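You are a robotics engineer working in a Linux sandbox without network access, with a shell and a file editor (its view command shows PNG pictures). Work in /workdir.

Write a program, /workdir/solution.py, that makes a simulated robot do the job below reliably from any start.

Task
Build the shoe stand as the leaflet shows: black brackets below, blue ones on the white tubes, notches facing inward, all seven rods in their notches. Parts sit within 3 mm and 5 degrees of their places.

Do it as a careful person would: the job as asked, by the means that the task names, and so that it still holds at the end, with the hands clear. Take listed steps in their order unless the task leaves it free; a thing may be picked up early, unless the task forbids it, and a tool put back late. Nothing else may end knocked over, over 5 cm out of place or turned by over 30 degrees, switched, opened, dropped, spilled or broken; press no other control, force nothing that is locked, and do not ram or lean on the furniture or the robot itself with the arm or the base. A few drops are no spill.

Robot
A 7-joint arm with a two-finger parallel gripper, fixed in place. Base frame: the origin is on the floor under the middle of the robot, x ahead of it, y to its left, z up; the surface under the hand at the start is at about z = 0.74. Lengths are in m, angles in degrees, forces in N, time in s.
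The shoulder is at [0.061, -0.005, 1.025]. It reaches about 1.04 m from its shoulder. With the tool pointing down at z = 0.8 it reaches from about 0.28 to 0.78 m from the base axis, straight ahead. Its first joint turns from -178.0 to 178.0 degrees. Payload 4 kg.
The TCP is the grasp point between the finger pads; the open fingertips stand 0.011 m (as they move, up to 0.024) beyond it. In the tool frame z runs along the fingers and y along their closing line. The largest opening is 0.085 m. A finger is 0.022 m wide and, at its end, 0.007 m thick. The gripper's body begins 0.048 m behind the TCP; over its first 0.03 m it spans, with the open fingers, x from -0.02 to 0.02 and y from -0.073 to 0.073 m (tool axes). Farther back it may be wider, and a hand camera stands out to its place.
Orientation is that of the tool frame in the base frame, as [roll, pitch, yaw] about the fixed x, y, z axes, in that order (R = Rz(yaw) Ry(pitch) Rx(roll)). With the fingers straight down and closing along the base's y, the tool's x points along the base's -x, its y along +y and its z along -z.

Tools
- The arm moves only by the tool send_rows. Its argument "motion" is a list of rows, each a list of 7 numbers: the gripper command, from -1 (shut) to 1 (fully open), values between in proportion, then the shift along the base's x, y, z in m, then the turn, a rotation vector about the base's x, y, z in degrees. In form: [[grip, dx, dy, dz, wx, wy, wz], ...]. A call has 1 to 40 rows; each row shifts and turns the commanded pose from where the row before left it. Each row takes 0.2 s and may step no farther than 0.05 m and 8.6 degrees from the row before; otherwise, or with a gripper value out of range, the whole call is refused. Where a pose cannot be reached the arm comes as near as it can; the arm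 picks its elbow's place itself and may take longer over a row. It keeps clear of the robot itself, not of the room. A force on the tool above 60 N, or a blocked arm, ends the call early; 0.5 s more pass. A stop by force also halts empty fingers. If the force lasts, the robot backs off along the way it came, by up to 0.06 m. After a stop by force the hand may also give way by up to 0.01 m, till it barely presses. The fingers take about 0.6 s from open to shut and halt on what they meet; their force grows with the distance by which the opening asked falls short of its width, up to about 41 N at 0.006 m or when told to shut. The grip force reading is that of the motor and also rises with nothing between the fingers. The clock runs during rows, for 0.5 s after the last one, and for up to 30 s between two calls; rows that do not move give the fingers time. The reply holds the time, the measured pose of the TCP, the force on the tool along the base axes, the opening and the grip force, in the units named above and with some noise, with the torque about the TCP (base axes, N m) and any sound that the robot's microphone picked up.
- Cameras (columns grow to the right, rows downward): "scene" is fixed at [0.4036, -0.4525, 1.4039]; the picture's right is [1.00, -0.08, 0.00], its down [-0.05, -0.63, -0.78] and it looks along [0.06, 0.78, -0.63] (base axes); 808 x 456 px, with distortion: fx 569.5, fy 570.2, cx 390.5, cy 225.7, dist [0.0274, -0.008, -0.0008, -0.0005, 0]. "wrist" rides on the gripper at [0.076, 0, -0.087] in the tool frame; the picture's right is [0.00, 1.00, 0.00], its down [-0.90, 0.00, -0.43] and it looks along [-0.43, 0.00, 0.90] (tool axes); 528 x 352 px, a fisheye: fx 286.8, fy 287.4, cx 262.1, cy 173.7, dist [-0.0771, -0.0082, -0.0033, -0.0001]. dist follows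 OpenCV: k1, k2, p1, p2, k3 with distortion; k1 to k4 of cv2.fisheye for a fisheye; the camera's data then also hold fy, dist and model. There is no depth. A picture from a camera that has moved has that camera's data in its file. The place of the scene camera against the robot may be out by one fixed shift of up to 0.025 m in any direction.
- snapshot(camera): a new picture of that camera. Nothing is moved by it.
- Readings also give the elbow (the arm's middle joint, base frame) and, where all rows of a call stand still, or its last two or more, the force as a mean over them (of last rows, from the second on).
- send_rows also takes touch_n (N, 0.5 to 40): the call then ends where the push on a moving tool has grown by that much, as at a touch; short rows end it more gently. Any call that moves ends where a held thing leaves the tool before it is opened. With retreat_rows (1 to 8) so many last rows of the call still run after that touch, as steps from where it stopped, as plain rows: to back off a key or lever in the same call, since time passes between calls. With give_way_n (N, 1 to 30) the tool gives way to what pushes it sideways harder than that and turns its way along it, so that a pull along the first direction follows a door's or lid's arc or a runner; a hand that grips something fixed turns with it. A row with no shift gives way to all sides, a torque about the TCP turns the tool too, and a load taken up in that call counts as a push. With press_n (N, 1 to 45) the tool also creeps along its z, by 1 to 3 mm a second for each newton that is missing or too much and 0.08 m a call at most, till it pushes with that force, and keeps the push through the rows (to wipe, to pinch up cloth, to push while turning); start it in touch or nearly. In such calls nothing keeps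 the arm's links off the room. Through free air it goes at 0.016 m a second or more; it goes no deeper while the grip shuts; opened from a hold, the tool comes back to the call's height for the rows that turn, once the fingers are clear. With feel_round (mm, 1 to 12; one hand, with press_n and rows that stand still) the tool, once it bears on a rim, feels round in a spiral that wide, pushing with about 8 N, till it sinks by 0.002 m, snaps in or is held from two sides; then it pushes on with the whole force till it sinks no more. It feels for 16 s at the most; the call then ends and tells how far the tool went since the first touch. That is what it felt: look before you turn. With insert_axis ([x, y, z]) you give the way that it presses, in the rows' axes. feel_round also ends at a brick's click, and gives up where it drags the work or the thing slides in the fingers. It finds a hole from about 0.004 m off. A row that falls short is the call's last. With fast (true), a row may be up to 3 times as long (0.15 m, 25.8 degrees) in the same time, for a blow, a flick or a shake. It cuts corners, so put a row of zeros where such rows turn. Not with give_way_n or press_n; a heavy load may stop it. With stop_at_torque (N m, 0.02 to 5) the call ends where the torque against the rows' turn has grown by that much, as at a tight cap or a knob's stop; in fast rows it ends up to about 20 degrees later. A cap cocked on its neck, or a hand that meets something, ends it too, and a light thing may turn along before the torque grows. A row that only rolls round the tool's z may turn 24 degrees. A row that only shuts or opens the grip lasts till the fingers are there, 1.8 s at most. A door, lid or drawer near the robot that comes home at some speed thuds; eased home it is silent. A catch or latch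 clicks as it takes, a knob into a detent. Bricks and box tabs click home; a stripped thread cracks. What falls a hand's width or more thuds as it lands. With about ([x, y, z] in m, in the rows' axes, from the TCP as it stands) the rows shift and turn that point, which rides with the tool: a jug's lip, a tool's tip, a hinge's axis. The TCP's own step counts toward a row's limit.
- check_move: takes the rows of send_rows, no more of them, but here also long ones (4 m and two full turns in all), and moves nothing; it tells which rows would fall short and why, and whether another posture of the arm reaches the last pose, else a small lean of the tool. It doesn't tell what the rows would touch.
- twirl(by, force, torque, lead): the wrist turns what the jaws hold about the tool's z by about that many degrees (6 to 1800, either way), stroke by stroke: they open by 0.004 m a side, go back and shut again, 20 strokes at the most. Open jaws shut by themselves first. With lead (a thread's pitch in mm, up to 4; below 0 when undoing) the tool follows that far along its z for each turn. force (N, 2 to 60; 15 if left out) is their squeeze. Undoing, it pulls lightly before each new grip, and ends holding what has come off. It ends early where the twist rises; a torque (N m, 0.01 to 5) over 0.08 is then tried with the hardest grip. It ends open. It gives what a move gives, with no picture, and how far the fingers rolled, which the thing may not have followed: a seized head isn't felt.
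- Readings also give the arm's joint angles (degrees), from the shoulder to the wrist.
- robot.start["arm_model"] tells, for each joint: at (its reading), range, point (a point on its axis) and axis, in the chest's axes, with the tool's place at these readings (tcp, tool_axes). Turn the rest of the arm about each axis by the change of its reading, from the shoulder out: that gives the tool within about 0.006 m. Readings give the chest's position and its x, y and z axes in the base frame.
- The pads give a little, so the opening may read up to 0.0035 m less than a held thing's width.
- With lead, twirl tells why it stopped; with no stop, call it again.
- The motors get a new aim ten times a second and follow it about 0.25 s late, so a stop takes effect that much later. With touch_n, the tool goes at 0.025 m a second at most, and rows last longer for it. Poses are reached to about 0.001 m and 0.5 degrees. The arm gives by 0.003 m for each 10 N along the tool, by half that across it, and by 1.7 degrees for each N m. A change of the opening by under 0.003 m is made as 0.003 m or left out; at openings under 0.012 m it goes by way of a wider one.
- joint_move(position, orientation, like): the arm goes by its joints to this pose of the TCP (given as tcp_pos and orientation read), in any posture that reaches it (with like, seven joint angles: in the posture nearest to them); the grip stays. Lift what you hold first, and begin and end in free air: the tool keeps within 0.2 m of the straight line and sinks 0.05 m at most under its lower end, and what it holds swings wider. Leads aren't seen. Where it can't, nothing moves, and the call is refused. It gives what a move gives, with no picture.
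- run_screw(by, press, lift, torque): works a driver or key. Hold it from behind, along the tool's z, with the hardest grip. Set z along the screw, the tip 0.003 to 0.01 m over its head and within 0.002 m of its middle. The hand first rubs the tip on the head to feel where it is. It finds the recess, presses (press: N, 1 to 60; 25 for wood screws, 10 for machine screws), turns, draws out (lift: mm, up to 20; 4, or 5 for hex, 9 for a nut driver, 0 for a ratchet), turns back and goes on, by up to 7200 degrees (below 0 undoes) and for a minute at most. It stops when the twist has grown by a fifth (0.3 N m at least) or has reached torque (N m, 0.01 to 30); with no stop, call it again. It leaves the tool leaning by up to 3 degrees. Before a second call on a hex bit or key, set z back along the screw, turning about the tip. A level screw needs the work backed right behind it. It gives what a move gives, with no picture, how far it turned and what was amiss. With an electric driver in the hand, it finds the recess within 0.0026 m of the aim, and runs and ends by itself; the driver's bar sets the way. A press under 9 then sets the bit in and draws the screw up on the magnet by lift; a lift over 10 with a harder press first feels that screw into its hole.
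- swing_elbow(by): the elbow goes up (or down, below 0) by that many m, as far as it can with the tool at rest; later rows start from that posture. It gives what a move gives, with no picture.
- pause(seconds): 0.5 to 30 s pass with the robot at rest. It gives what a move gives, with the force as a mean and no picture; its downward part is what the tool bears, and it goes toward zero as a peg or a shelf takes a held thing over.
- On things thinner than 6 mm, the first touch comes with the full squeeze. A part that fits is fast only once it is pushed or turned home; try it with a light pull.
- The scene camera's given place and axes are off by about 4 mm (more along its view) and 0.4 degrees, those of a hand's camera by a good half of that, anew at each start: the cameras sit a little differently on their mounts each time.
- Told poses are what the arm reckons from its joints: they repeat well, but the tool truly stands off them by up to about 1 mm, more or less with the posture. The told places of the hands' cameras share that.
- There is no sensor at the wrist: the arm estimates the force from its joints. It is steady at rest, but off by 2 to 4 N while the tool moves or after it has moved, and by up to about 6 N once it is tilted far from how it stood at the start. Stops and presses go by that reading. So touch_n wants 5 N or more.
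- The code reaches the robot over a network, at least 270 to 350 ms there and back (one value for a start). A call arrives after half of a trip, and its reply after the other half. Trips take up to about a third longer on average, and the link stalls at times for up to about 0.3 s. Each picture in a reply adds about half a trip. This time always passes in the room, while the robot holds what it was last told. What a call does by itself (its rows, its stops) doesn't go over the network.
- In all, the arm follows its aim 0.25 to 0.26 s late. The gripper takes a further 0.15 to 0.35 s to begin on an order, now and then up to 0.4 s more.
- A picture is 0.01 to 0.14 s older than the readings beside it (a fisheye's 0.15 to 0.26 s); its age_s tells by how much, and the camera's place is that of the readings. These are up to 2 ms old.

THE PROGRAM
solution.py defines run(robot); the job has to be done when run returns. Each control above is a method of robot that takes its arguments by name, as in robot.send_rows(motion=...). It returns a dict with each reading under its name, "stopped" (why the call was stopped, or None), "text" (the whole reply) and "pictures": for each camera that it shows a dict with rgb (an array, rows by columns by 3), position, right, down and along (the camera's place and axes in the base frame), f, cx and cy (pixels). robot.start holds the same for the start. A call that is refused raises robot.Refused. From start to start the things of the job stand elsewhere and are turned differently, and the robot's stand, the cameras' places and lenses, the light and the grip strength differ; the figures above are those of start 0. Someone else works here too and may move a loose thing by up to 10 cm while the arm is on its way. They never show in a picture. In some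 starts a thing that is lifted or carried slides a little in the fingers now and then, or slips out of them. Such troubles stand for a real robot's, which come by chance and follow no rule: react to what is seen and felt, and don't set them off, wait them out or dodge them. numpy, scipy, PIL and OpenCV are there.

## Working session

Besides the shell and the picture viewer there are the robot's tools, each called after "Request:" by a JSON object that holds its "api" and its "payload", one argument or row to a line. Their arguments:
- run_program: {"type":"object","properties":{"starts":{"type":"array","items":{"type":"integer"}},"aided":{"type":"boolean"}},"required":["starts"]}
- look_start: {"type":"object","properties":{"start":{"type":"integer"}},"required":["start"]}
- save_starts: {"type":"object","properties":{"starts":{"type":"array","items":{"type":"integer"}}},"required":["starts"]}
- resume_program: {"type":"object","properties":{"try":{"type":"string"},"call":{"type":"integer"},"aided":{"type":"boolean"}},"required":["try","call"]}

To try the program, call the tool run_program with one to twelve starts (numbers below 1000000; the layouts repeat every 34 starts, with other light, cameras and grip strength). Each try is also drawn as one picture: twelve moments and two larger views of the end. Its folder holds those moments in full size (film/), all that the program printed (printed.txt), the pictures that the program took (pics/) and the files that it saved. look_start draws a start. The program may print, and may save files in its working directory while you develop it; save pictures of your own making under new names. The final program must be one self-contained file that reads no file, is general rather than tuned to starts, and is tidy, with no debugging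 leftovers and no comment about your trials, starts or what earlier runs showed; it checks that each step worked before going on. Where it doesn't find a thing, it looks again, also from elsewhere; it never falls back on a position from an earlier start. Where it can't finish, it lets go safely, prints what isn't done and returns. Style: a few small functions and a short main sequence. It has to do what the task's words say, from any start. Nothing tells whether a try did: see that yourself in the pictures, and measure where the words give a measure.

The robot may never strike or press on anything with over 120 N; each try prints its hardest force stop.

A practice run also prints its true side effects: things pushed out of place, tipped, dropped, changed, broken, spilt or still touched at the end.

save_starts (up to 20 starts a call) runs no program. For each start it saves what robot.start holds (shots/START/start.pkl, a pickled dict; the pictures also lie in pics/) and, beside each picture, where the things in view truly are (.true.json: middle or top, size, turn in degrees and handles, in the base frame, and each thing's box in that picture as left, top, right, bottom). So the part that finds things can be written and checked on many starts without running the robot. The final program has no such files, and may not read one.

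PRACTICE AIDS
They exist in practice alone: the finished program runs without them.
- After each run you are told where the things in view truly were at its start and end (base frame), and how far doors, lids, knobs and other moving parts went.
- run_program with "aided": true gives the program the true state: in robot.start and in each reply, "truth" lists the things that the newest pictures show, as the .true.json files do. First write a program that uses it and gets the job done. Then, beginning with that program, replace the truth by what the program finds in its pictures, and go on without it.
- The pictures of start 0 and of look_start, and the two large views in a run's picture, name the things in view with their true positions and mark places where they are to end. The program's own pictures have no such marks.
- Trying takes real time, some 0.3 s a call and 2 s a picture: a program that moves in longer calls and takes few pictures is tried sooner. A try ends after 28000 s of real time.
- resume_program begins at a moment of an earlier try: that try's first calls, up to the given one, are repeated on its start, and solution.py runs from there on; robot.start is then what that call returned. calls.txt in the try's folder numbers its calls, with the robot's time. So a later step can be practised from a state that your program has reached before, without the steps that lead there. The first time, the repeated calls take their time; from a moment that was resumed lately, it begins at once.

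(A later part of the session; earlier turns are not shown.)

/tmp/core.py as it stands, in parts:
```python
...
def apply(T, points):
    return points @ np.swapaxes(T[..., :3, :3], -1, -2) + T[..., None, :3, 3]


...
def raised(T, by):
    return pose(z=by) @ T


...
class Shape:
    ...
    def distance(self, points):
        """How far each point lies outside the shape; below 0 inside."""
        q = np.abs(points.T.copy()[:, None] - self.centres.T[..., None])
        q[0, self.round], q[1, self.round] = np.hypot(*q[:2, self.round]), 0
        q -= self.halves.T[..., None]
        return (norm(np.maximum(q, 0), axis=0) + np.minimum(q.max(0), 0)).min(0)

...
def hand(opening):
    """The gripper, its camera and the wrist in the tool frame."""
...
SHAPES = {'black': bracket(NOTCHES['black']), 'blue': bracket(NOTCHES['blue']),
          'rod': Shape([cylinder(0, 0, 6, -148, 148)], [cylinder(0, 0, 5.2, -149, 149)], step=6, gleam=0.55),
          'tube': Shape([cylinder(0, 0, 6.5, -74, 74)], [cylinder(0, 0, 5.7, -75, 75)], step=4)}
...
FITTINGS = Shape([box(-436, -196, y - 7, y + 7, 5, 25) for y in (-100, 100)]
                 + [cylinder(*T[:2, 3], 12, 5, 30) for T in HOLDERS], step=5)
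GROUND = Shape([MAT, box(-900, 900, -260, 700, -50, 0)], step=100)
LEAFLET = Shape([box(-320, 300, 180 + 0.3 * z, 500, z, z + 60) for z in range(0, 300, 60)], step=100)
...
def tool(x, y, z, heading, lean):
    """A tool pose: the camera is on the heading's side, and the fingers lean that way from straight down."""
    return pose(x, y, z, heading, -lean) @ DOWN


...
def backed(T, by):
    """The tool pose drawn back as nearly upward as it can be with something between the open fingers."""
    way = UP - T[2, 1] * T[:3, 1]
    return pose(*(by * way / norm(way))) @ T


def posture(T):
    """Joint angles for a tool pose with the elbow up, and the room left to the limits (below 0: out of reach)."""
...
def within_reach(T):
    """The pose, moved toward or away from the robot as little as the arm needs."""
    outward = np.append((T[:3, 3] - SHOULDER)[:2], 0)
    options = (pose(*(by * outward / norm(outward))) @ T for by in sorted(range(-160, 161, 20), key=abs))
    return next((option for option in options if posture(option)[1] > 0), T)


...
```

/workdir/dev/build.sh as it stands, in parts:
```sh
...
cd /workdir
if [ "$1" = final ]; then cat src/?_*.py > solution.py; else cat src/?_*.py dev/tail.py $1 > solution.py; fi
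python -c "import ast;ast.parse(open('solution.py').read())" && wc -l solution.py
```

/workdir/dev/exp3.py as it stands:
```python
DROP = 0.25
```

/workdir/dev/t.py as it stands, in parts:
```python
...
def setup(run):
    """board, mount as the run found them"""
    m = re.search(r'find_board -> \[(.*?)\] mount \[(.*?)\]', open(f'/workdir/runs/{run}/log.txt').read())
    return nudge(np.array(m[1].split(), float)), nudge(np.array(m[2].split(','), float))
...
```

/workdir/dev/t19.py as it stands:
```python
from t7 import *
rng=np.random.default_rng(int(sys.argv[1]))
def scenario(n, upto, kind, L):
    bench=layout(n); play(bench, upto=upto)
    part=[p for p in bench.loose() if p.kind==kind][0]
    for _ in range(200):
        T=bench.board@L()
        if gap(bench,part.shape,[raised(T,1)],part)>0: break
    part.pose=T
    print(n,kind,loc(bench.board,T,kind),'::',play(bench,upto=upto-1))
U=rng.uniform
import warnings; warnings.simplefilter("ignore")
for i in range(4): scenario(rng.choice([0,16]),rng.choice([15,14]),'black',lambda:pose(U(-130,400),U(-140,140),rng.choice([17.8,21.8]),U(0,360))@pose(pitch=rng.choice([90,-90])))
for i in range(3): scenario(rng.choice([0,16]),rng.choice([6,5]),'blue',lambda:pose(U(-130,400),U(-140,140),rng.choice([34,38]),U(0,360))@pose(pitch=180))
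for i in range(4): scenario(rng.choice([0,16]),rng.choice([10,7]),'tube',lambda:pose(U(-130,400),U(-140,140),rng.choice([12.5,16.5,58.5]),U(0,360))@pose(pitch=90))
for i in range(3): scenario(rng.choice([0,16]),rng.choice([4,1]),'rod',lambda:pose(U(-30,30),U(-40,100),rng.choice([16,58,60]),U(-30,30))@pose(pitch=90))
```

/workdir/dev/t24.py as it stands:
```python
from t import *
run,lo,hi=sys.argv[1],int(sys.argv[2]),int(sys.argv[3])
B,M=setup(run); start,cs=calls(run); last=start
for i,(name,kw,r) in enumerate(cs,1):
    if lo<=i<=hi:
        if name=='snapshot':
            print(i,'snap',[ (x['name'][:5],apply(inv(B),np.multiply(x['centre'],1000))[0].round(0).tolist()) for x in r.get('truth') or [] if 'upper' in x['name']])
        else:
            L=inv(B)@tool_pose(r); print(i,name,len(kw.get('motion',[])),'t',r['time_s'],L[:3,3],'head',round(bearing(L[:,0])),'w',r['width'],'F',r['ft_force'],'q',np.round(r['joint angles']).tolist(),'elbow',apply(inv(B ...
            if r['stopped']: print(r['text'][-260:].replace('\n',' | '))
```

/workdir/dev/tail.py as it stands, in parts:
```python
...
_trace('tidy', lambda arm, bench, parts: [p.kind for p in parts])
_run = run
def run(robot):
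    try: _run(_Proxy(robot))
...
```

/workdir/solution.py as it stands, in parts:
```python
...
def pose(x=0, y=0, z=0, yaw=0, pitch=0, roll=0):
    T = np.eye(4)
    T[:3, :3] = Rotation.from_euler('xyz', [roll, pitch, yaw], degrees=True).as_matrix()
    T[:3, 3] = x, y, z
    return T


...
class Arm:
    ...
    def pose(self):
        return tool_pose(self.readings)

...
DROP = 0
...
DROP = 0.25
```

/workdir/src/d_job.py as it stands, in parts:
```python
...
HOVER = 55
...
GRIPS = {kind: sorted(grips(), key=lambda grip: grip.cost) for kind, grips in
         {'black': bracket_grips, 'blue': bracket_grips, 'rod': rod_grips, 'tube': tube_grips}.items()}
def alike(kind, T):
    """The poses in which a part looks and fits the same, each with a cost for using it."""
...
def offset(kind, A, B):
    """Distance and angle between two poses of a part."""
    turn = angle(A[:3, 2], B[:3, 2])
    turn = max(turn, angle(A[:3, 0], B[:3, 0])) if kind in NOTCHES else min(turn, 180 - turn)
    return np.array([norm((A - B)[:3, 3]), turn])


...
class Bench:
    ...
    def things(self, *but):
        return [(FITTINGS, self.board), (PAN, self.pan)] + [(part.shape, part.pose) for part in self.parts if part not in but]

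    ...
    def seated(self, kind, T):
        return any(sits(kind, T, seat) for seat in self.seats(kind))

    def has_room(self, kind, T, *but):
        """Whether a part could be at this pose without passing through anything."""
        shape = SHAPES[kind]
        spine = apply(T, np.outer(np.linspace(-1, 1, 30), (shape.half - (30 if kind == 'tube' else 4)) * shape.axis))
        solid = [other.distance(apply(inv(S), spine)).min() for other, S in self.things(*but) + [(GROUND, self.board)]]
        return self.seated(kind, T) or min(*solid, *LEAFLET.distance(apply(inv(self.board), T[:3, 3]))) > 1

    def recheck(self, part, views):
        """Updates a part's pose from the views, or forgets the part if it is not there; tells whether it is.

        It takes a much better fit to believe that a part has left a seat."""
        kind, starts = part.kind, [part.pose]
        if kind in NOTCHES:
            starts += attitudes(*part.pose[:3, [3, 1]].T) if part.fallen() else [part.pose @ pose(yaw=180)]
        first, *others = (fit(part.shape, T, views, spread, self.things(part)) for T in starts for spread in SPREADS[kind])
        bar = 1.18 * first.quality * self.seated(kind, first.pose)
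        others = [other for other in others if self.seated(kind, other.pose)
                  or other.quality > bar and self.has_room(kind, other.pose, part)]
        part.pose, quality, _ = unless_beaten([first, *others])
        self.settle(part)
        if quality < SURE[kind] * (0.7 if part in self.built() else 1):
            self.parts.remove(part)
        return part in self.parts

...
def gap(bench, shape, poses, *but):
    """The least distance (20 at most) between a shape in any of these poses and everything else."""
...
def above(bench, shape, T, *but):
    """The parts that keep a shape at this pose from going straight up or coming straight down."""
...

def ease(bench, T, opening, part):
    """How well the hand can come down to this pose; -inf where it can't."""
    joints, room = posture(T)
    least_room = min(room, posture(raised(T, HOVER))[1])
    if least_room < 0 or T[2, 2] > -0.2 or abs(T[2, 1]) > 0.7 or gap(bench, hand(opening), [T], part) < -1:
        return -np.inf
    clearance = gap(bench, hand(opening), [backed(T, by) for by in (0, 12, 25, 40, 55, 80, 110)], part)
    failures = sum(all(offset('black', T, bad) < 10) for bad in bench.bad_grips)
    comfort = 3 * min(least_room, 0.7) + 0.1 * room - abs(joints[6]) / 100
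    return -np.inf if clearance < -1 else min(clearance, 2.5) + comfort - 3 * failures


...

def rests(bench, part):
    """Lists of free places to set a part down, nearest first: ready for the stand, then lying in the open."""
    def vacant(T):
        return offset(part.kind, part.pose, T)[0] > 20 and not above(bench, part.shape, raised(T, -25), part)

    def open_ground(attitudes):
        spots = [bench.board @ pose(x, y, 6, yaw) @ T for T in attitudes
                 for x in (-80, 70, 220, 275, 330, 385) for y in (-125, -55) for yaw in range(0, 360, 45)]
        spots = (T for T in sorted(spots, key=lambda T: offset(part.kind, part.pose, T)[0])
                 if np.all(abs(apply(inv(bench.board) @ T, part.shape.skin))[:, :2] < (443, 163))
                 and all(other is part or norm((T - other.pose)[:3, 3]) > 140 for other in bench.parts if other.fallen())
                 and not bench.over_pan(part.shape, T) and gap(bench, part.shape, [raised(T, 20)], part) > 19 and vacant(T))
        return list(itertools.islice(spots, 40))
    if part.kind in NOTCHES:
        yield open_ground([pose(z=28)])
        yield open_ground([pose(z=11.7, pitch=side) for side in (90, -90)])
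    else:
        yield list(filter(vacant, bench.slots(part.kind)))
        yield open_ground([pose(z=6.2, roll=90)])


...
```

View /workdir/v/a.png

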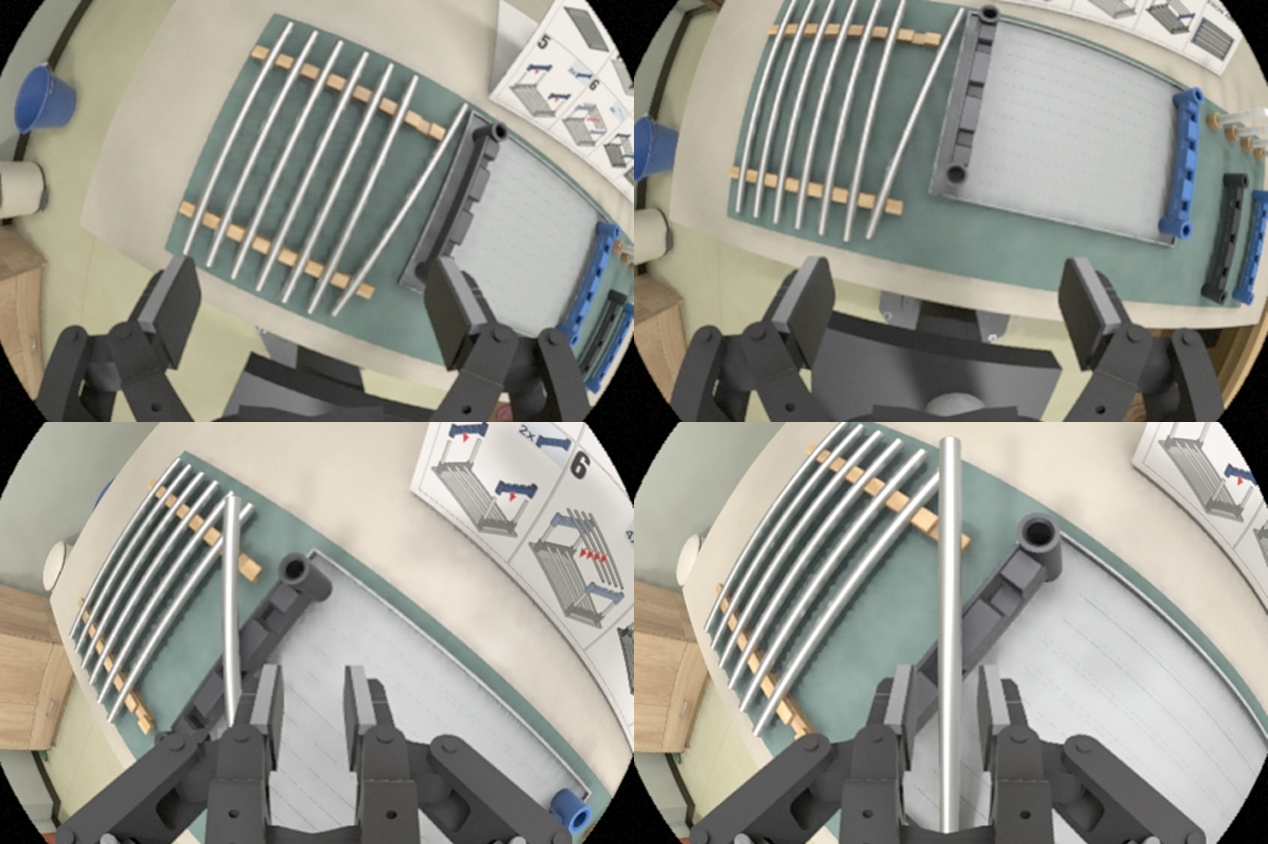

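```bash
cd /workdir && python - <<'E'
p='src/d_job.py'; s=open(p).read()
old=s[s.index("    def has_room("):s.index("    def recheck(")]
new='''    def has_room(self, kind, T, *but):
        """Whether a part could be at this pose without passing through the table, the leaflet, the pan or a part."""
        shape = SHAPES[kind]
        spine = apply(T, np.outer(np.linspace(-1, 1, 30), (shape.half - 4) * shape.axis))
        solids = [thing for thing in self.things(*but) if thing[0] is not FITTINGS] + [(GROUND, self.board)]
        least = min(other.distance(apply(inv(S), spine)).min() for other, S in solids)
        return self.seated(kind, T) or min(least, *LEAFLET.distance(apply(inv(self.board), T[:3, 3]))) > 1

'''
s=s.replace(old,new)
old=s[s.index("def ease("):s.index("def rests(")]
new='''def strain(bench, T, opening, part):
    """How awkward it is for the hand to come down to this pose; inf where it can't."""
    joints, room = posture(T)
    least_room = min(room, posture(raised(T, HOVER))[1])
    if least_room < 0 or T[2, 2] > -0.2 or abs(T[2, 1]) > 0.7 or gap(bench, hand(opening), [T], part) < -1:
        return np.inf
    clearance = gap(bench, hand(opening), [backed(T, by) for by in (4, 14, 26, 40, 55, 80, 110)], part)
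    failures = sum(all(offset('black', T, bad) < 10) for bad in bench.bad_grips)
    stretch = 3 * max(0, 0.7 - least_room) + 0.1 * max(0, 2 - room) + abs(joints[6]) / 100
    return np.inf if clearance < -1 else max(0, 5 - clearance) + stretch + 3 * failures


def plan(bench, part, goals, limit):
    """The best grip under a cost limit that serves both where the part is and at one of the goals; or None.

    It comes with the part's pose at either end."""
    def hold(grip, places):
        return min(((strain(bench, S @ grip.tool, grip.opening, part) + cost + rank / 20, S) for rank, T in enumerate(places)
                    for cost, S in alike(part.kind, T)), key=lambda option: option[0], default=(np.inf, None))
    least, choice = np.inf, None
    for grip in [] if above(bench, part.shape, part.pose, part) else GRIPS[part.kind]:
        if grip.cost >= min(limit, least):
            break
        here, start = hold(grip, [part.pose])
        if grip.cost + here / 2 < least:
            there, goal = hold(grip, goals)
            if grip.cost + (here + there) / 2 < least:
                least, choice = grip.cost + (here + there) / 2, (grip, start, goal)
    return choice


'''
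s=s.replace(old,new); open(p,'w').write(s)
p='dev/tail.py'; s=open(p).read()
s=s.replace("_run = run\n","""_print = print
def print(*a, **k):
    if k or not str(a[0]).startswith('Looking again'): _print(*a, **k)
_run = run
""")
open(p,'w').write(s)
E
cd dev; python t7.py 0 16 12 20 2>&1 | cut -c1-520; python t19.py 1 2>&1 | cut -c1-200; cd ..; echo "DROP = 0.2" > dev/exp3.py; dev/build.sh dev/exp3.py
```

```text
0 3s bla c0.0 90/20>90/20 z105 | bla c0.0 90/20>90/20 z105 | rod c0.0 90/20>0/20 z138 | rod c0.0 90/20>0/20 z138 | rod c0.0 90/20>0/20 z138 | tub c0.0 75/20>105/20 z230 | tub c0.0 75/20>105/20 z230 | tub c0.0 45/20>75/20 z230 | tub c0.0 45/20>75/20 z230 | blu c0.0 90/20>90/20 z259 | blu c0.0 90/20>90/20 z259 | rod c0.0 90/20>0/20 z292 | rod c0.0 90/20>0/20 z292 | rod c0.0 90/20>0/20 z292 | rod c0.0 90/20>0/20 z292
16 3s bla c0.0 90/20>90/20 z105 | bla c0.0 90/20>90/20 z105 | rod c0.0 90/20>180/20 z138 | rod c0.0 90/20>180/20 z113 | rod c0.0 90/20>180/20 z113 | tub c0.0 75/20>105/20 z230 | tub c0.0 75/20>105/20 z230 | tub c0.0 75/20>75/20 z230 | tub c0.0 45/20>75/20 z230 | blu c0.0 90/20>90/20 z259 | blu c0.0 90/20>90/20 z259 | rod c0.0 90/20>180/20 z292 | rod c0.0 90/20>180/20 z267 | rod c0.0 90/20>180/20 z267 | rod c0.0 90/20>180/20 z267
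12 3s bla c0.7 96/10>90/10 z105 | bla c0.7 90/10>90/10 z105 | rod c0.0 90/20>180/20 z138 | rod c0.0 90/20>180/20 z113 | rod c0.0 90/20>180/20 z113 | tub c0.0 75/20>105/20 z230 | tub c0.0 75/20>135/20 z230 | tub c0.0 75/20>75/20 z230 | tub c0.0 75/20>75/20 z230 | blu c0.0 90/20>90/20 z259 | blu c1.3 -90/0>90/0 z259 | rod c0.0 90/20>180/20 z292 | rod c0.0 90/20>180/20 z267 | rod c0.0 90/20>180/20 z267 | rod c0.0 90/20>180/20 z267
20 3s bla c0.7 90/10>90/10 z105 | bla c0.7 96/10>90/10 z105 | rod c0.0 90/20>180/20 z138 | rod c0.0 90/20>180/20 z113 | rod c0.0 90/20>180/20 z113 | tub c0.0 75/20>105/20 z230 | tub c0.0 75/20>135/20 z230 | tub c0.0 75/20>75/20 z230 | tub c0.0 75/20>75/20 z230 | blu c0.0 90/20>90/20 z259 | blu c0.0 115/20>90/20 z259 | rod c0.0 90/20>180/20 z292 | rod c0.0 90/20>180/20 z267 | rod c0.0 90/20>180/20 z267 | rod c0.0 90/20>180/20 z267
0 black [286.1 -57.4  21.8] rpy[-170.8  -90.     0. ] :: 1s bla c21.0 to [220. -55.  34.] | bla c0.0
16 black [-48.2   2.9  21.8] rpy[101.7  90.    0. ] :: 1s bla c20.0 to [220. -55.  34.] | bla c0.0
16 black [  74.4 -134.4   17.8] rpy[-77.9  90.    0. ] :: 1s bla c21.0 to [220. -55.  34.] | bla c0.0
0 black [198.8 -70.   21.8] rpy[19.1 90.   0. ] :: 1s bla c20.0 to [220. -55.  34.] | bla c0.0
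0 blue [ 180.  -121.7   34. ] rpy[ 180.     0.  -103.9] :: 7s blu c21.0 to [220. -55.  18.] | blu c20.0 to [275. -55.  34.] | blu c0.0
0 blue [ 391.4 -139.2   34. ] rpy[180.    0.  -48.3] :: 7s blu c20.0 to [ 330. -125.   18.] | blu c20.0 to [330. -55.  34.] | blu c0.0
0 blue [156.8 -80.3  34. ] rpy[180.   0. -80.] :: 4s blu c20.0 to [275. -55.  18.] | blu c20.0 to [220. -55.  34.] | blu c0.7
16 tube [-44.9 -16.3  58.5] ax[158.2  90. ] :: 1s tub c20.0 to [228. 125.  81.] | tub c0.0
0 tube [72.  49.2 58.5] ax[127.2  90. ] :: 1s tub c20.8 to [228. 125.  81.] | tub c0.0
0 tube [  96.7 -105.7   16.5] ax[-12.3  90. ] :: 1s tub c20.0 to [228. 125.  81.] | tub c0.0
0 tube [311.5 -39.9  12.5] ax[-67.5  90. ] :: 2s blu c0.0 to [  70. -125.   34.] | tub c20.0 to [228. 125.  81.] | tub c0.0
16 rod [-18.2  26.8  60. ] ax[-6.8 90. ] :: 6s blu c0.0 to [ -80. -125.   34.] | rod c1.3 to [-220.    0.   22.] | blu c0.0 | rod c1.3
0 rod [-10.7  35.8  60. ] ax[-5.9 90. ] :: 13s rod c0.0 to [-252.    0.   22.] | rod c0.0 to [-316.   -0.   22.] | rod c0.0 to [-380.    0.   22.] | blu c0.0 to [275. -55.  34.] | rod c0.0 to [-284.  
0 rod [ 28.4 -16.2  60. ] ax[-27.7  90. ] :: 1s rod c0.0 to [-252.    0.   22.] | rod c0.0
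1194 solution.py
```

Request:
{"api": "run_program", "payload": {
  "starts": [15,19,21,22,24,27],
  "aided": true
}}

```text
start 15: the program ran to its end; ended at 917 s after 482 calls; force stops 0; side effects: none; picture: runs/016_start15/film.png
truly, at the start (base frame, m): lower bracket middle [0.51, 0.159, 0.774], turned -45.0 degrees; lower bracket middle [0.569, 0.132, 0.774], turned 135.0 degrees; shelf rod middle [0.244, 0.52, 0.762], turned 45.0 degrees; shelf rod middle [0.221, 0.542, 0.762], turned 45.0 degrees; shelf rod middle [0.199, 0.565, 0.762], turned 45.0 degrees; upright tube middle [0.649, 0.291, 0.821], turned -45.0 degrees; upright tube middle [0.689, 0.252, 0.821], turned -45.0 degrees; upright tube middle [0.728, 0.212, 0.821], turned -45.0 degrees; upright tube middle [0.768, 0.173, 0.821], turned -45.0 degrees; upper bracket middle [0.608, 0.092, 0.774], turned -45.0 degrees; upper bracket middle [0.752, 0.1, 0.774], turned 135.0 degrees; shelf rod middle [0.176, 0.588, 0.762], turned 45.0 degrees; shelf rod middle [0.153, 0.61, 0.762], turned 45.0 degrees; shelf rod middle [0.131, 0.633, 0.762], turned 45.0 degrees; shelf rod middle [0.108, 0.655, 0.762], turned 45.0 degrees
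truly, at the end (base frame, m): lower bracket middle [0.322, 0.491, 0.778], turned -45.0 degrees; lower bracket middle [0.527, 0.286, 0.778], turned 135.0 degrees; shelf rod middle [0.461, 0.426, 0.786], turned 135.0 degrees; shelf rod middle [0.425, 0.389, 0.786], turned 135.0 degrees; shelf rod middle [0.387, 0.353, 0.786], turned 135.0 degrees; upright tube middle [0.385, 0.555, 0.855], turned -16.0 degrees; upright tube middle [0.258, 0.428, 0.855], turned -15.0 degrees; upright tube middle [0.463, 0.222, 0.855], turned -45.0 degrees; upright tube middle [0.591, 0.349, 0.855], turned -15.0 degrees; upper bracket middle [0.321, 0.492, 0.932], turned -45.0 degrees; upper bracket middle [0.527, 0.286, 0.932], turned 135.0 degrees; shelf rod middle [0.467, 0.431, 0.94], turned 135.0 degrees; shelf rod middle [0.438, 0.404, 0.94], turned 135.0 degrees; shelf rod middle [0.41, 0.374, 0.94], turned 135.0 degrees; shelf rod middle [0.382, 0.346, 0.94], turned 135.0 degrees
solution.py:1149: UserWarning: Gimbal lock detected. Setting third angle to zero since it is not possible to uniquely determine all angles.
  _log(name, before(*a, **k) if before else '')
The shoe stand is built.

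start 19: the program ran to its end; ended at 848 s after 481 calls; force stops 0; side effects: none; picture: runs/016_start19/film.png
truly, at the start (base frame, m): lower bracket middle [0.369, 0.298, 0.774], turned -142.0 degrees; lower bracket middle [0.569, 0.202, 0.774], turned 135.0 degrees; shelf rod middle [0.244, 0.59, 0.762], turned 45.0 degrees; shelf rod middle [0.221, 0.613, 0.762], turned 45.0 degrees; shelf rod middle [0.199, 0.636, 0.762], turned 45.0 degrees; upright tube middle [0.649, 0.362, 0.821], turned -45.0 degrees; upright tube middle [0.689, 0.322, 0.821], turned -45.0 degrees; upright tube middle [0.728, 0.283, 0.821], turned -45.0 degrees; upright tube middle [0.768, 0.243, 0.821], turned -45.0 degrees; upper bracket middle [0.588, 0.129, 0.774], turned -49.0 degrees; upper bracket middle [0.646, 0.04, 0.771], turned 169.0 degrees; shelf rod middle [0.176, 0.658, 0.762], turned 45.0 degrees; shelf rod middle [0.153, 0.681, 0.762], turned 45.0 degrees; shelf rod middle [0.131, 0.704, 0.762], turned 45.0 degrees; shelf rod middle [0.108, 0.726, 0.762], turned 45.0 degrees; shoe stand kit board middle [0.4, 0.435, 0.755], turned -45.0 degrees
truly, at the end (base frame, m): lower bracket middle [0.322, 0.562, 0.778], turned -45.0 degrees; lower bracket middle [0.527, 0.357, 0.778], turned 135.0 degrees; shelf rod middle [0.462, 0.495, 0.786], turned 135.0 degrees; shelf rod middle [0.424, 0.46, 0.786], turned 135.0 degrees; shelf rod middle [0.388, 0.422, 0.786], turned 135.0 degrees; upright tube middle [0.386, 0.625, 0.855], turned -15.0 degrees; upright tube middle [0.258, 0.498, 0.855], turned -150.0 degrees; upright tube middle [0.464, 0.293, 0.855], turned -45.0 degrees; upright tube middle [0.591, 0.42, 0.855], turned -45.0 degrees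; upper bracket middle [0.322, 0.562, 0.932], turned -45.0 degrees; upper bracket middle [0.527, 0.356, 0.932], turned 135.0 degrees; shelf rod middle [0.467, 0.501, 0.94], turned 135.0 degrees; shelf rod middle [0.44, 0.473, 0.94], turned 135.0 degrees; shelf rod middle [0.411, 0.445, 0.94], turned 135.0 degrees; shelf rod middle [0.383, 0.417, 0.94], turned 135.0 degrees
The shoe stand is built.

start 21: the program ran to its end; ended at 764 s after 424 calls; force stops 0; side effects: none; picture: runs/016_start21/film.png
truly, at the start (base frame, m): lower bracket middle [0.494, 0.277, 0.774], turned -45.0 degrees; lower bracket middle [0.533, 0.238, 0.774], turned 135.0 degrees; shelf rod middle [0.209, 0.626, 0.762], turned 45.0 degrees; shelf rod middle [0.186, 0.648, 0.762], turned 45.0 degrees; shelf rod middle [0.163, 0.671, 0.762], turned 45.0 degrees; upright tube middle [0.614, 0.397, 0.821], turned -45.0 degrees; upright tube middle [0.653, 0.358, 0.821], turned -45.0 degrees; upright tube middle [0.693, 0.318, 0.821], turned -45.0 degrees; upright tube middle [0.733, 0.279, 0.821], turned -45.0 degrees; upper bracket middle [0.573, 0.198, 0.774], turned -45.0 degrees; upper bracket middle [0.639, 0.121, 0.771], turned -33.0 degrees; shelf rod middle [0.141, 0.694, 0.762], turned 45.0 degrees; shelf rod middle [0.118, 0.716, 0.762], turned 45.0 degrees; shelf rod middle [0.095, 0.739, 0.762], turned 45.0 degrees; shelf rod middle [0.073, 0.762, 0.762], turned 45.0 degrees; shoe stand kit board middle [0.364, 0.47, 0.755], turned -45.0 degrees
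truly, at the end (base frame, m): lower bracket middle [0.287, 0.597, 0.778], turned -45.0 degrees; lower bracket middle [0.492, 0.393, 0.778], turned 135.0 degrees; shelf rod middle [0.426, 0.532, 0.786], turned 135.0 degrees; shelf rod middle [0.389, 0.495, 0.786], turned 135.0 degrees; shelf rod middle [0.353, 0.459, 0.786], turned 135.0 degrees; upright tube middle [0.35, 0.661, 0.855], turned -15.0 degrees; upright tube middle [0.223, 0.534, 0.855], turned -15.0 degrees; upright tube middle [0.429, 0.329, 0.855], turned -45.0 degrees; upright tube middle [0.555, 0.457, 0.855], turned -45.0 degrees; upper bracket middle [0.287, 0.598, 0.932], turned -45.0 degrees; upper bracket middle [0.492, 0.393, 0.932], turned 135.0 degrees; shelf rod middle [0.432, 0.538, 0.94], turned 135.0 degrees; shelf rod middle [0.404, 0.51, 0.94], turned 135.0 degrees; shelf rod middle [0.375, 0.481, 0.94], turned 135.0 degrees; shelf rod middle [0.347, 0.453, 0.94], turned 135.0 degrees
The shoe stand is built.

start 22: the program ran to its end; ended at 685 s after 377 calls; force stops 0; side effects: none; picture: runs/016_start22/film.png
truly, at the start (base frame, m): lower bracket middle [0.347, 0.299, 0.774], turned -122.0 degrees; lower bracket middle [0.533, 0.238, 0.774], turned 135.0 degrees; shelf rod middle [0.209, 0.626, 0.762], turned 45.0 degrees; shelf rod middle [0.186, 0.648, 0.762], turned 45.0 degrees; shelf rod middle [0.163, 0.671, 0.762], turned 45.0 degrees; upright tube middle [0.614, 0.397, 0.821], turned -45.0 degrees; upright tube middle [0.653, 0.358, 0.821], turned -45.0 degrees; upright tube middle [0.693, 0.318, 0.821], turned -45.0 degrees; upright tube middle [0.733, 0.279, 0.821], turned -45.0 degrees; upper bracket middle [0.573, 0.198,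 0.774], turned -45.0 degrees; upper bracket middle [0.649, 0.16, 0.774], turned 112.0 degrees; shelf rod middle [0.141, 0.694, 0.762], turned 45.0 degrees; shelf rod middle [0.118, 0.716, 0.762], turned 45.0 degrees; shelf rod middle [0.095, 0.739, 0.762], turned 45.0 degrees; shelf rod middle [0.073, 0.762, 0.762], turned 45.0 degrees; shoe stand kit board middle [0.364, 0.47, 0.755], turned -45.0 degrees
truly, at the end (base frame, m): lower bracket middle [0.287, 0.598, 0.778], turned -45.0 degrees; lower bracket middle [0.492, 0.393, 0.778], turned 135.0 degrees; shelf rod middle [0.427, 0.531, 0.786], turned 135.0 degrees; shelf rod middle [0.39, 0.496, 0.786], turned 135.0 degrees; shelf rod middle [0.353, 0.458, 0.786], turned 135.0 degrees; upright tube middle [0.351, 0.661, 0.855], turned -15.0 degrees; upright tube middle [0.223, 0.534, 0.855], turned -16.0 degrees; upright tube middle [0.428, 0.329, 0.855], turned -45.0 degrees; upright tube middle [0.555, 0.456, 0.855], turned -45.0 degrees; upper bracket middle [0.287, 0.597, 0.932], turned -45.0 degrees; upper bracket middle [0.492, 0.392, 0.932], turned 135.0 degrees; shelf rod middle [0.433, 0.537, 0.94], turned 135.0 degrees; shelf rod middle [0.403, 0.509, 0.94], turned 135.0 degrees; shelf rod middle [0.376, 0.481, 0.94], turned 135.0 degrees; shelf rod middle [0.348, 0.453, 0.94], turned 135.0 degrees
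The shoe stand is built.

start 24: the program ran to its end; ended at 585 s after 344 calls; force stops 0; side effects: none; picture: runs/016_start24/film.png
truly, at the start (base frame, m): lower bracket middle [0.395, -0.303, 0.774], turned -90.0 degrees; lower bracket middle [0.395, -0.359, 0.774], turned 90.0 degrees; shelf rod middle [0.44, 0.145, 0.762], turned 0.0 degrees; shelf rod middle [0.44, 0.177, 0.762], turned 0.0 degrees; shelf rod middle [0.44, 0.209, 0.762], turned 0.0 degrees; upright tube middle [0.565, -0.303, 0.821], turned -90.0 degrees; upright tube middle [0.565, -0.359, 0.821], turned -90.0 degrees; upright tube middle [0.565, -0.415, 0.821], turned -90.0 degrees; upright tube middle [0.565, -0.471, 0.821], turned -90.0 degrees; upper bracket middle [0.395, -0.415, 0.774], turned -90.0 degrees; upper bracket middle [0.395, -0.471, 0.774], turned 90.0 degrees; shelf rod middle [0.44, 0.241, 0.762], turned 0.0 degrees; shelf rod middle [0.44, 0.273, 0.762], turned 0.0 degrees; shelf rod middle [0.44, 0.305, 0.762], turned 0.0 degrees; shelf rod middle [0.44, 0.337, 0.762], turned 0.0 degrees; shoe stand kit board middle [0.44, -0.075, 0.755], turned -90.0 degrees
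truly, at the end (base frame, m): lower bracket middle [0.476, 0.07, 0.778], turned -90.0 degrees; lower bracket middle [0.476, -0.219, 0.778], turned 90.0 degrees; shelf rod middle [0.528, -0.074, 0.786], turned -90.0 degrees; shelf rod middle [0.476, -0.074, 0.786], turned -90.0 degrees; shelf rod middle [0.424, -0.075, 0.786], turned -90.0 degrees; upright tube middle [0.566, 0.07, 0.855], turned -60.0 degrees; upright tube middle [0.386, 0.071, 0.855], turned -60.0 degrees; upright tube middle [0.386, -0.219, 0.855], turned -90.0 degrees; upright tube middle [0.566, -0.219, 0.855], turned -90.0 degrees; upper bracket middle [0.476, 0.07, 0.932], turned -90.0 degrees; upper bracket middle [0.476, -0.22, 0.932], turned 90.0 degrees; shelf rod middle [0.536, -0.074, 0.94], turned -90.0 degrees; shelf rod middle [0.472, 0.052, 0.955], turned -57.0 degrees; shelf rod middle [0.44, 0.305, 0.762], turned 0.0 degrees; shelf rod middle [0.44, 0.337, 0.762], turned 0.0 degrees; shoe stand kit board middle [0.44, -0.075, 0.755], turned -90.0 degrees
Not done: rod, rod, rod

start 27: the program ran to its end; ended at 736 s after 404 calls; force stops 0; side effects: none; picture: runs/016_start27/film.png
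truly, at the start (base frame, m): lower bracket middle [0.315, 0.177, 0.774], turned 47.0 degrees; lower bracket middle [0.569, 0.061, 0.774], turned 135.0 degrees; shelf rod middle [0.244, 0.449, 0.762], turned 45.0 degrees; shelf rod middle [0.221, 0.472, 0.762], turned 45.0 degrees; shelf rod middle [0.199, 0.494, 0.762], turned 45.0 degrees; upright tube middle [0.649, 0.221, 0.821], turned -45.0 degrees; upright tube middle [0.689, 0.181, 0.821], turned -45.0 degrees; upright tube middle [0.728, 0.141, 0.821], turned -45.0 degrees; upright tube middle [0.768, 0.102, 0.821], turned -45.0 degrees; upper bracket middle [0.608, 0.021, 0.774], turned -45.0 degrees; upper bracket middle [0.648, -0.018, 0.774], turned 135.0 degrees; shelf rod middle [0.176, 0.517, 0.762], turned 45.0 degrees; shelf rod middle [0.153, 0.54, 0.762], turned 45.0 degrees; shelf rod middle [0.131, 0.562, 0.762], turned 45.0 degrees; shelf rod middle [0.108, 0.585, 0.762], turned 45.0 degrees
truly, at the end (base frame, m): lower bracket middle [0.321, 0.421, 0.778], turned -45.0 degrees; lower bracket middle [0.527, 0.216, 0.778], turned 135.0 degrees; shelf rod middle [0.461, 0.355, 0.786], turned -45.0 degrees; shelf rod middle [0.424, 0.319, 0.786], turned -45.0 degrees; shelf rod middle [0.387, 0.281, 0.786], turned -45.0 degrees; upright tube middle [0.385, 0.484, 0.855], turned -15.0 degrees; upright tube middle [0.257, 0.357, 0.855], turned -38.0 degrees; upright tube middle [0.463, 0.152, 0.855], turned -14.0 degrees; upright tube middle [0.59, 0.28, 0.855], turned -15.0 degrees; upper bracket middle [0.321, 0.421, 0.932], turned -45.0 degrees; upper bracket middle [0.527, 0.216, 0.932], turned 135.0 degrees; shelf rod middle [0.467, 0.361, 0.94], turned -45.0 degrees; shelf rod middle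 [0.439, 0.332, 0.94], turned -45.0 degrees; shelf rod middle [0.411, 0.304, 0.94], turned -45.0 degrees; shelf rod middle [0.382, 0.276, 0.94], turned -45.0 degrees
The shoe stand is built.
```

```bash
cd /workdir && cp solution.py dev/good_016.py
cat > dev/sum.sh <<'E'
#!/bin/bash
# short story of each run of a batch: sum.sh NNN [width] [lines]
for d in /workdir/runs/$1*; do echo "== $(basename $d) $(tail -1 $d/log.txt | cut -c1-24) $(tail -1 $d/printed.txt | cut -c1-60)"
grep -E "MISHAP|DROP|^     (OFF|stray|MISSED)|tidy \[|Error" $d/log.txt | grep -v "(dev)" | sed -E 's/ +/ /g; s/ t[0-9]+ c[0-9]+//; s/; the commanded pose.*//' | awk '{k=$0; sub(/MISHAP in [a-z]+/,"",k); if (k!=p) print; p=k}' | cut -c1-${2:-130} | head -${3:-14}; done
E
dev/sum.sh 016; cat runs/016_start24/printed.txt | cut -c1-300; tail -8 runs/016_start24/log.txt | cut -c1-250
```

```text
== 016_start15 [481 t917 c123] END The shoe stand is built.
[212] MISHAP in pick stopped in row 4: the held thing left the tool
[259] MISHAP in place stopped in row 3: the held thing left the tool
 stray blue [453.7 59.5 15.6] rpy[-177.9 -83.8 1.8] true [454.4 59.6 16.1] yaw -0 tilt 98
[274] tidy ['blue']
[293] tidy ['blue']
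[303] MISHAP in pick stopped in row 4: the held thing left the tool
 stray blue [388.9 -58.1 17.6] rpy[ 1.9 -87.3 177.7] true [388.6 -58.4 17.1] yaw 109 tilt 90
[319] tidy ['blue']
[324] tidy ['blue']
[330] MISHAP in tidy the blue is not where it was
 stray blue [381.9 -3.7 17.3] rpy[ 5.7 -87.3 174.7] true [382.2 -4. 17.1] yaw 6 tilt 90
[345] tidy ['blue']
[433] DROP at [ -2.9 14.2 267.3] rpy[-179.9 -19.9 -179.8]
== 016_start19 [478 t847 c75] END The shoe stand is built.
[79] DROP at [ -2.5 87.6 138.6] rpy[180. -19.9 179.8]
 stray rod [-21.8 80.6 40.6] ax[-9.8 99.5] true [-21.7 78.7 41.9] yaw 170 tilt 10
[96] tidy ['rod']
[202] DROP at [ -2.5 6. 231.6] rpy[180. -19.7 95. ]
 stray tube [ 95.7 -109.2 22.6] ax[61.4 82.3] true [ 95. -110.1 21.9] yaw 165 tilt 98
[218] tidy ['tube']
[374] DROP at [-210.5 24.1 266.5] rpy[179.7 -14.7 125.9]
 stray rod [-225.2 19.1 28.1] ax[120.6 89. ] true [-226.1 18.6 27.9] yaw 121 tilt 1
[390] tidy ['rod']
== 016_start21 [420 t763 c77] END The shoe stand is built.
[94] DROP at [-251.7 2.2 88.8] rpy[-179.9 -20. 90. ]
[255] DROP at [441.9 -53.3 258.7] rpy[-179.1 -17.8 -78.4]
 stray blue [489.3 -43.7 13.1] rpy[44.3 87.5 59.9] true [488.7 -45.2 14.7] yaw 106 tilt 90
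[272] tidy ['blue']
[339] DROP at [-349.2 1. 88.9] rpy[-179.9 -20.4 89.9]
[404] DROP at [ -1.3 -24.2 268.5] rpy[-179.8 -19.9 -179.9]
== 016_start22 [376 t684 c59] END The shoe stand is built.
[78] DROP at [-104.2 47.7 138.7] rpy[-179.6 -14.3 137.8]
 stray rod [-115.9 10.9 52.1] ax[-54.2 103.1] true [-116.6 11.1 50.7] yaw 126 tilt 56
[95] tidy ['rod']
== 016_start24 [342 t585 c50] END Not done: rod, rod, rod
[211] DROP at [340.8 -45.9 102.2] rpy[179.5 -20.8 90.1]
[299] DROP at [-90.8 41. 292.4] rpy[178.5 -15.5 24.3]
[306] MISHAP in survey the arm fell short
[311] MISHAP in survey the arm fell short
[316] MISHAP in survey the arm fell short
[321] MISHAP in survey the arm fell short
[326] MISHAP in survey the arm fell short
[331] MISHAP in survey the arm fell short
[336] MISHAP in survey the arm fell short
[341] MISHAP in survey the arm fell short
== 016_start27 [402 t736 c74] END The shoe stand is built.
[154] DROP at [284.5 124.9 230.4] rpy[-179.8 -20. 74.7]
[237] DROP at [ 42.3 5.3 258. ] rpy[179.6 -20.1 90.2]
 stray blue [ 87.7 -20.4 61.6] rpy[16.6 1.3 -5.9] true [ 88. -19.9 61.8] yaw -6 tilt 17
[253] tidy ['blue']
Not done: rod, rod, rod
[336 t578 c50]    rows 4 [] [-243.8  -65.7  285.2] F [-1.7, 1.7, 0.7] w 0.0853 out of reach, approached as far as the arm can: row 2 (row 2: the arm would meet the robot's body; short by 0.028 m and 2.0 degrees)
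[336 t578 c50] MISHAP in survey the arm fell short
[337 t579 c50]    rows 3 [] [-243.7  -65.8  315.4] F [-2.9, 3.6, -0.4] w 0.0853 out of reach, approached as far as the arm can: row 2 (row 2: the arm would meet the robot's body; short by 0.007 m and 0.0 degrees)
[337 t579 c50] survey 
[341 t584 c50]    rows 4 [] [-245.4  -66.4  285.2] F [-1.0, 1.6, 0.2] w 0.0853 out of reach, approached as far as the arm can: row 2 (row 2: the arm would meet the robot's body; short by 0.029 m and 2.0 degrees)
[341 t584 c50] MISHAP in survey the arm fell short
[342 t585 c50]    rows 3 [] [-244.5  -66.1  317.3] F [-1.4, 1.0, 0.7] w 0.0853 out of reach, approached as far as the arm can: row 2 (row 2: the arm would meet the robot's body; short by 0.005 m and 0.0 degrees)
[342 t585 c50] END
```

```bash
cd /workdir/dev && python t24.py 016_start24 286 312 | grep -v snap | sed -E 's/ F \[[^]]*\]//; s/ +/ /g' | cut -c1-170 | grep -v "^nts\|^ *\"\|chest"; python - <<'E'
from t import *
B,M=setup('016_start24')
T=B@tool(-290,-50,285,90+290/12,22); print(np.round(posture(T)[0]),posture(T)[1],T[:3,3],(T[:3,3]-309.5*T[:3,2]))
T=within_reach(T); print(np.round(posture(T)[0]),posture(T)[1],T[:3,3],(T[:3,3]-309.5*T[:3,2]))
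E
grep -c "swing_elbow" ../runs/016*/log.txt; grep -h -c "robot's body" ../runs/01[356]*/log.txt | tr '\n' ' '
```

```text
286 send_rows 3 t 507.2 [ 1.2 95. 267.4] head 0 w 0.0245 q [47.0, 51.0, 90.0, 86.0, -35.0, 80.0, -51.0] elbow [-306. -146. 546.] 
288 send_rows 3 t 509.1 [ 1.2 35. 331.9] head 0 w 0.0245 q [55.0, 44.0, 100.0, 89.0, -28.0, 84.0, -48.0] elbow [-309. -201. 585.] 
290 send_rows 15 t 514.4 [-289. 2.7 331.9] head 90 w 0.0245 q [104.0, 25.0, 95.0, 100.0, -23.0, 64.0, -5.0] elbow [-256. -412. 663.] 
291 send_rows 5 t 516.2 [-287.6 2.5 154.5] head 90 w 0.0245 q [86.0, 32.0, 69.0, 121.0, -42.0, 33.0, 8.0] elbow [-305. -354. 635.] 
293 send_rows 3 t 518.2 [-348.5 1. 89.2] head 90 w 0.0245 q [84.0, 43.0, 58.0, 117.0, -53.0, 29.0, 6.0] elbow [-363. -340. 589.] 
295 send_rows 1 t 519.9 [-347.4 2.1 79.1] head 90 w 0.0245 q [82.0, 43.0, 56.0, 118.0, -54.0, 28.0, 8.0] elbow [-362. -329. 587.] 
296 send_rows 12 t 523.1 [-347.5 2.6 35. ] head 90 w 0.0245 q [76.0, 46.0, 46.0, 119.0, -64.0, 20.0, 16.0] elbow [-372. -298. 571.] 
297 send_rows 1 t 524.5 [-347.6 2.6 35.3] head 90 w 0.0119 q [76.0, 46.0, 46.0, 119.0, -64.0, 20.0, 16.0] elbow [-371. -298. 571.] 
298 send_rows 4 t 526.1 [-347.8 2. 90.9] head 90 w 0.0119 q [83.0, 42.0, 58.0, 118.0, -52.0, 29.0, 7.0] elbow [-359. -338. 592.] 
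299 send_rows 6 t 528.2 [-347.3 2.1 292.8] head 90 w 0.0119 q [100.0, 31.0, 86.0, 100.0, -28.0, 60.0, -10.0] elbow [-293. -408. 643.] 
300 send_rows 15 t 532.6 [-90.8 41. 292.4] head 24 w 0.0 q [67.0, 40.0, 95.0, 96.0, -30.0, 77.0, -37.0] elbow [-325. -259. 601.] the held thing left the tool (dev)
orce: 32.0 | joint angles: [66.8, 40.3, 94.7, 95.5, -29.8, 77.1, -36.7] | elbow: [0.1811, 0.25, 1.342] | joints allow a turn about the tool's z of: [170.0, -250.0] | ches
301 send_rows 1 t 534.0 [-90.8 41. 292.4] head 24 w 0.0119 q [67.0, 40.0, 95.0, 96.0, -30.0, 77.0, -37.0] elbow [-325. -259. 601.] 
302 send_rows 3 t 535.5 [-92.2 41.6 347.6] head 24 w 0.0119 q [67.0, 37.0, 97.0, 88.0, -26.0, 85.0, -39.0] elbow [-308. -268. 616.] 
303 send_rows 1 t 537.3 [-91.6 42. 347.9] head 24 w 0.0853 q [67.0, 37.0, 97.0, 88.0, -26.0, 85.0, -39.0] elbow [-308. -268. 616.] 
304 send_rows 15 t 541.1 [-290.7 -49.9 284.4] head 114 w 0.0853 q [130.0, 13.0, 108.0, 117.0, -17.0, 46.0, 11.0] elbow [-160. -433. 693.] 
306 send_rows 4 t 544.4 [-243. -65.7 284.1] head 110 w 0.0853 q [170.0, 9.0, 150.0, 122.0, -6.0, 44.0, 2.0] elbow [-103. -443. 699.] 
307 send_rows 3 t 545.6 [-242.8 -65.5 316.6] head 110 w 0.0853 q [175.0, 10.0, 154.0, 116.0, -6.0, 51.0, 2.0] elbow [ -99. -455. 698.] 
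308 send_rows 1 t 546.7 [-242.8 -65.6 316.7] head 110 w 0.0853 q [175.0, 10.0, 154.0, 116.0, -6.0, 51.0, 2.0] elbow [ -99. -455. 697.] 
309 send_rows 2 t 548.0 [-290.5 -49.3 284.3] head 114 w 0.0853 q [165.0, 3.0, 134.0, 117.0, 1.0, 43.0, -7.0] elbow [ -97. -401. 704.] 
311 send_rows 4 t 550.1 [-243.7 -66.6 285.5] head 110 w 0.0853 q [170.0, 9.0, 149.0, 122.0, -5.0, 44.0, 1.0] elbow [-103. -446. 699.] 
312 send_rows 3 t 551.3 [-243.6 -66.1 315.1] head 110 w 0.0853 q [176.0, 10.0, 154.0, 117.0, -5.0, 50.0, 1.0] elbow [ -98. -456. 697.] 
[ 37.  -1.   0. 116.   7.  44. -17.] 2.0042477145265787 [ 390.1  215.4 1025.7] [ 284.3  167.9 1312.7]
[ 37.  -1.   0. 116.   7.  44. -17.] 2.0042477145265787 [ 390.1  215.4 1025.7] [ 284.3  167.9 1312.7]
../runs/016_start15/log.txt:1
../runs/016_start19/log.txt:2
../runs/016_start21/log.txt:0
../runs/016_start22/log.txt:0
../runs/016_start24/log.txt:4
../runs/016_start27/log.txt:1
0 9 0 0 0 0 0 0 0 0 1 0 0 0 0 0 16 0 
```

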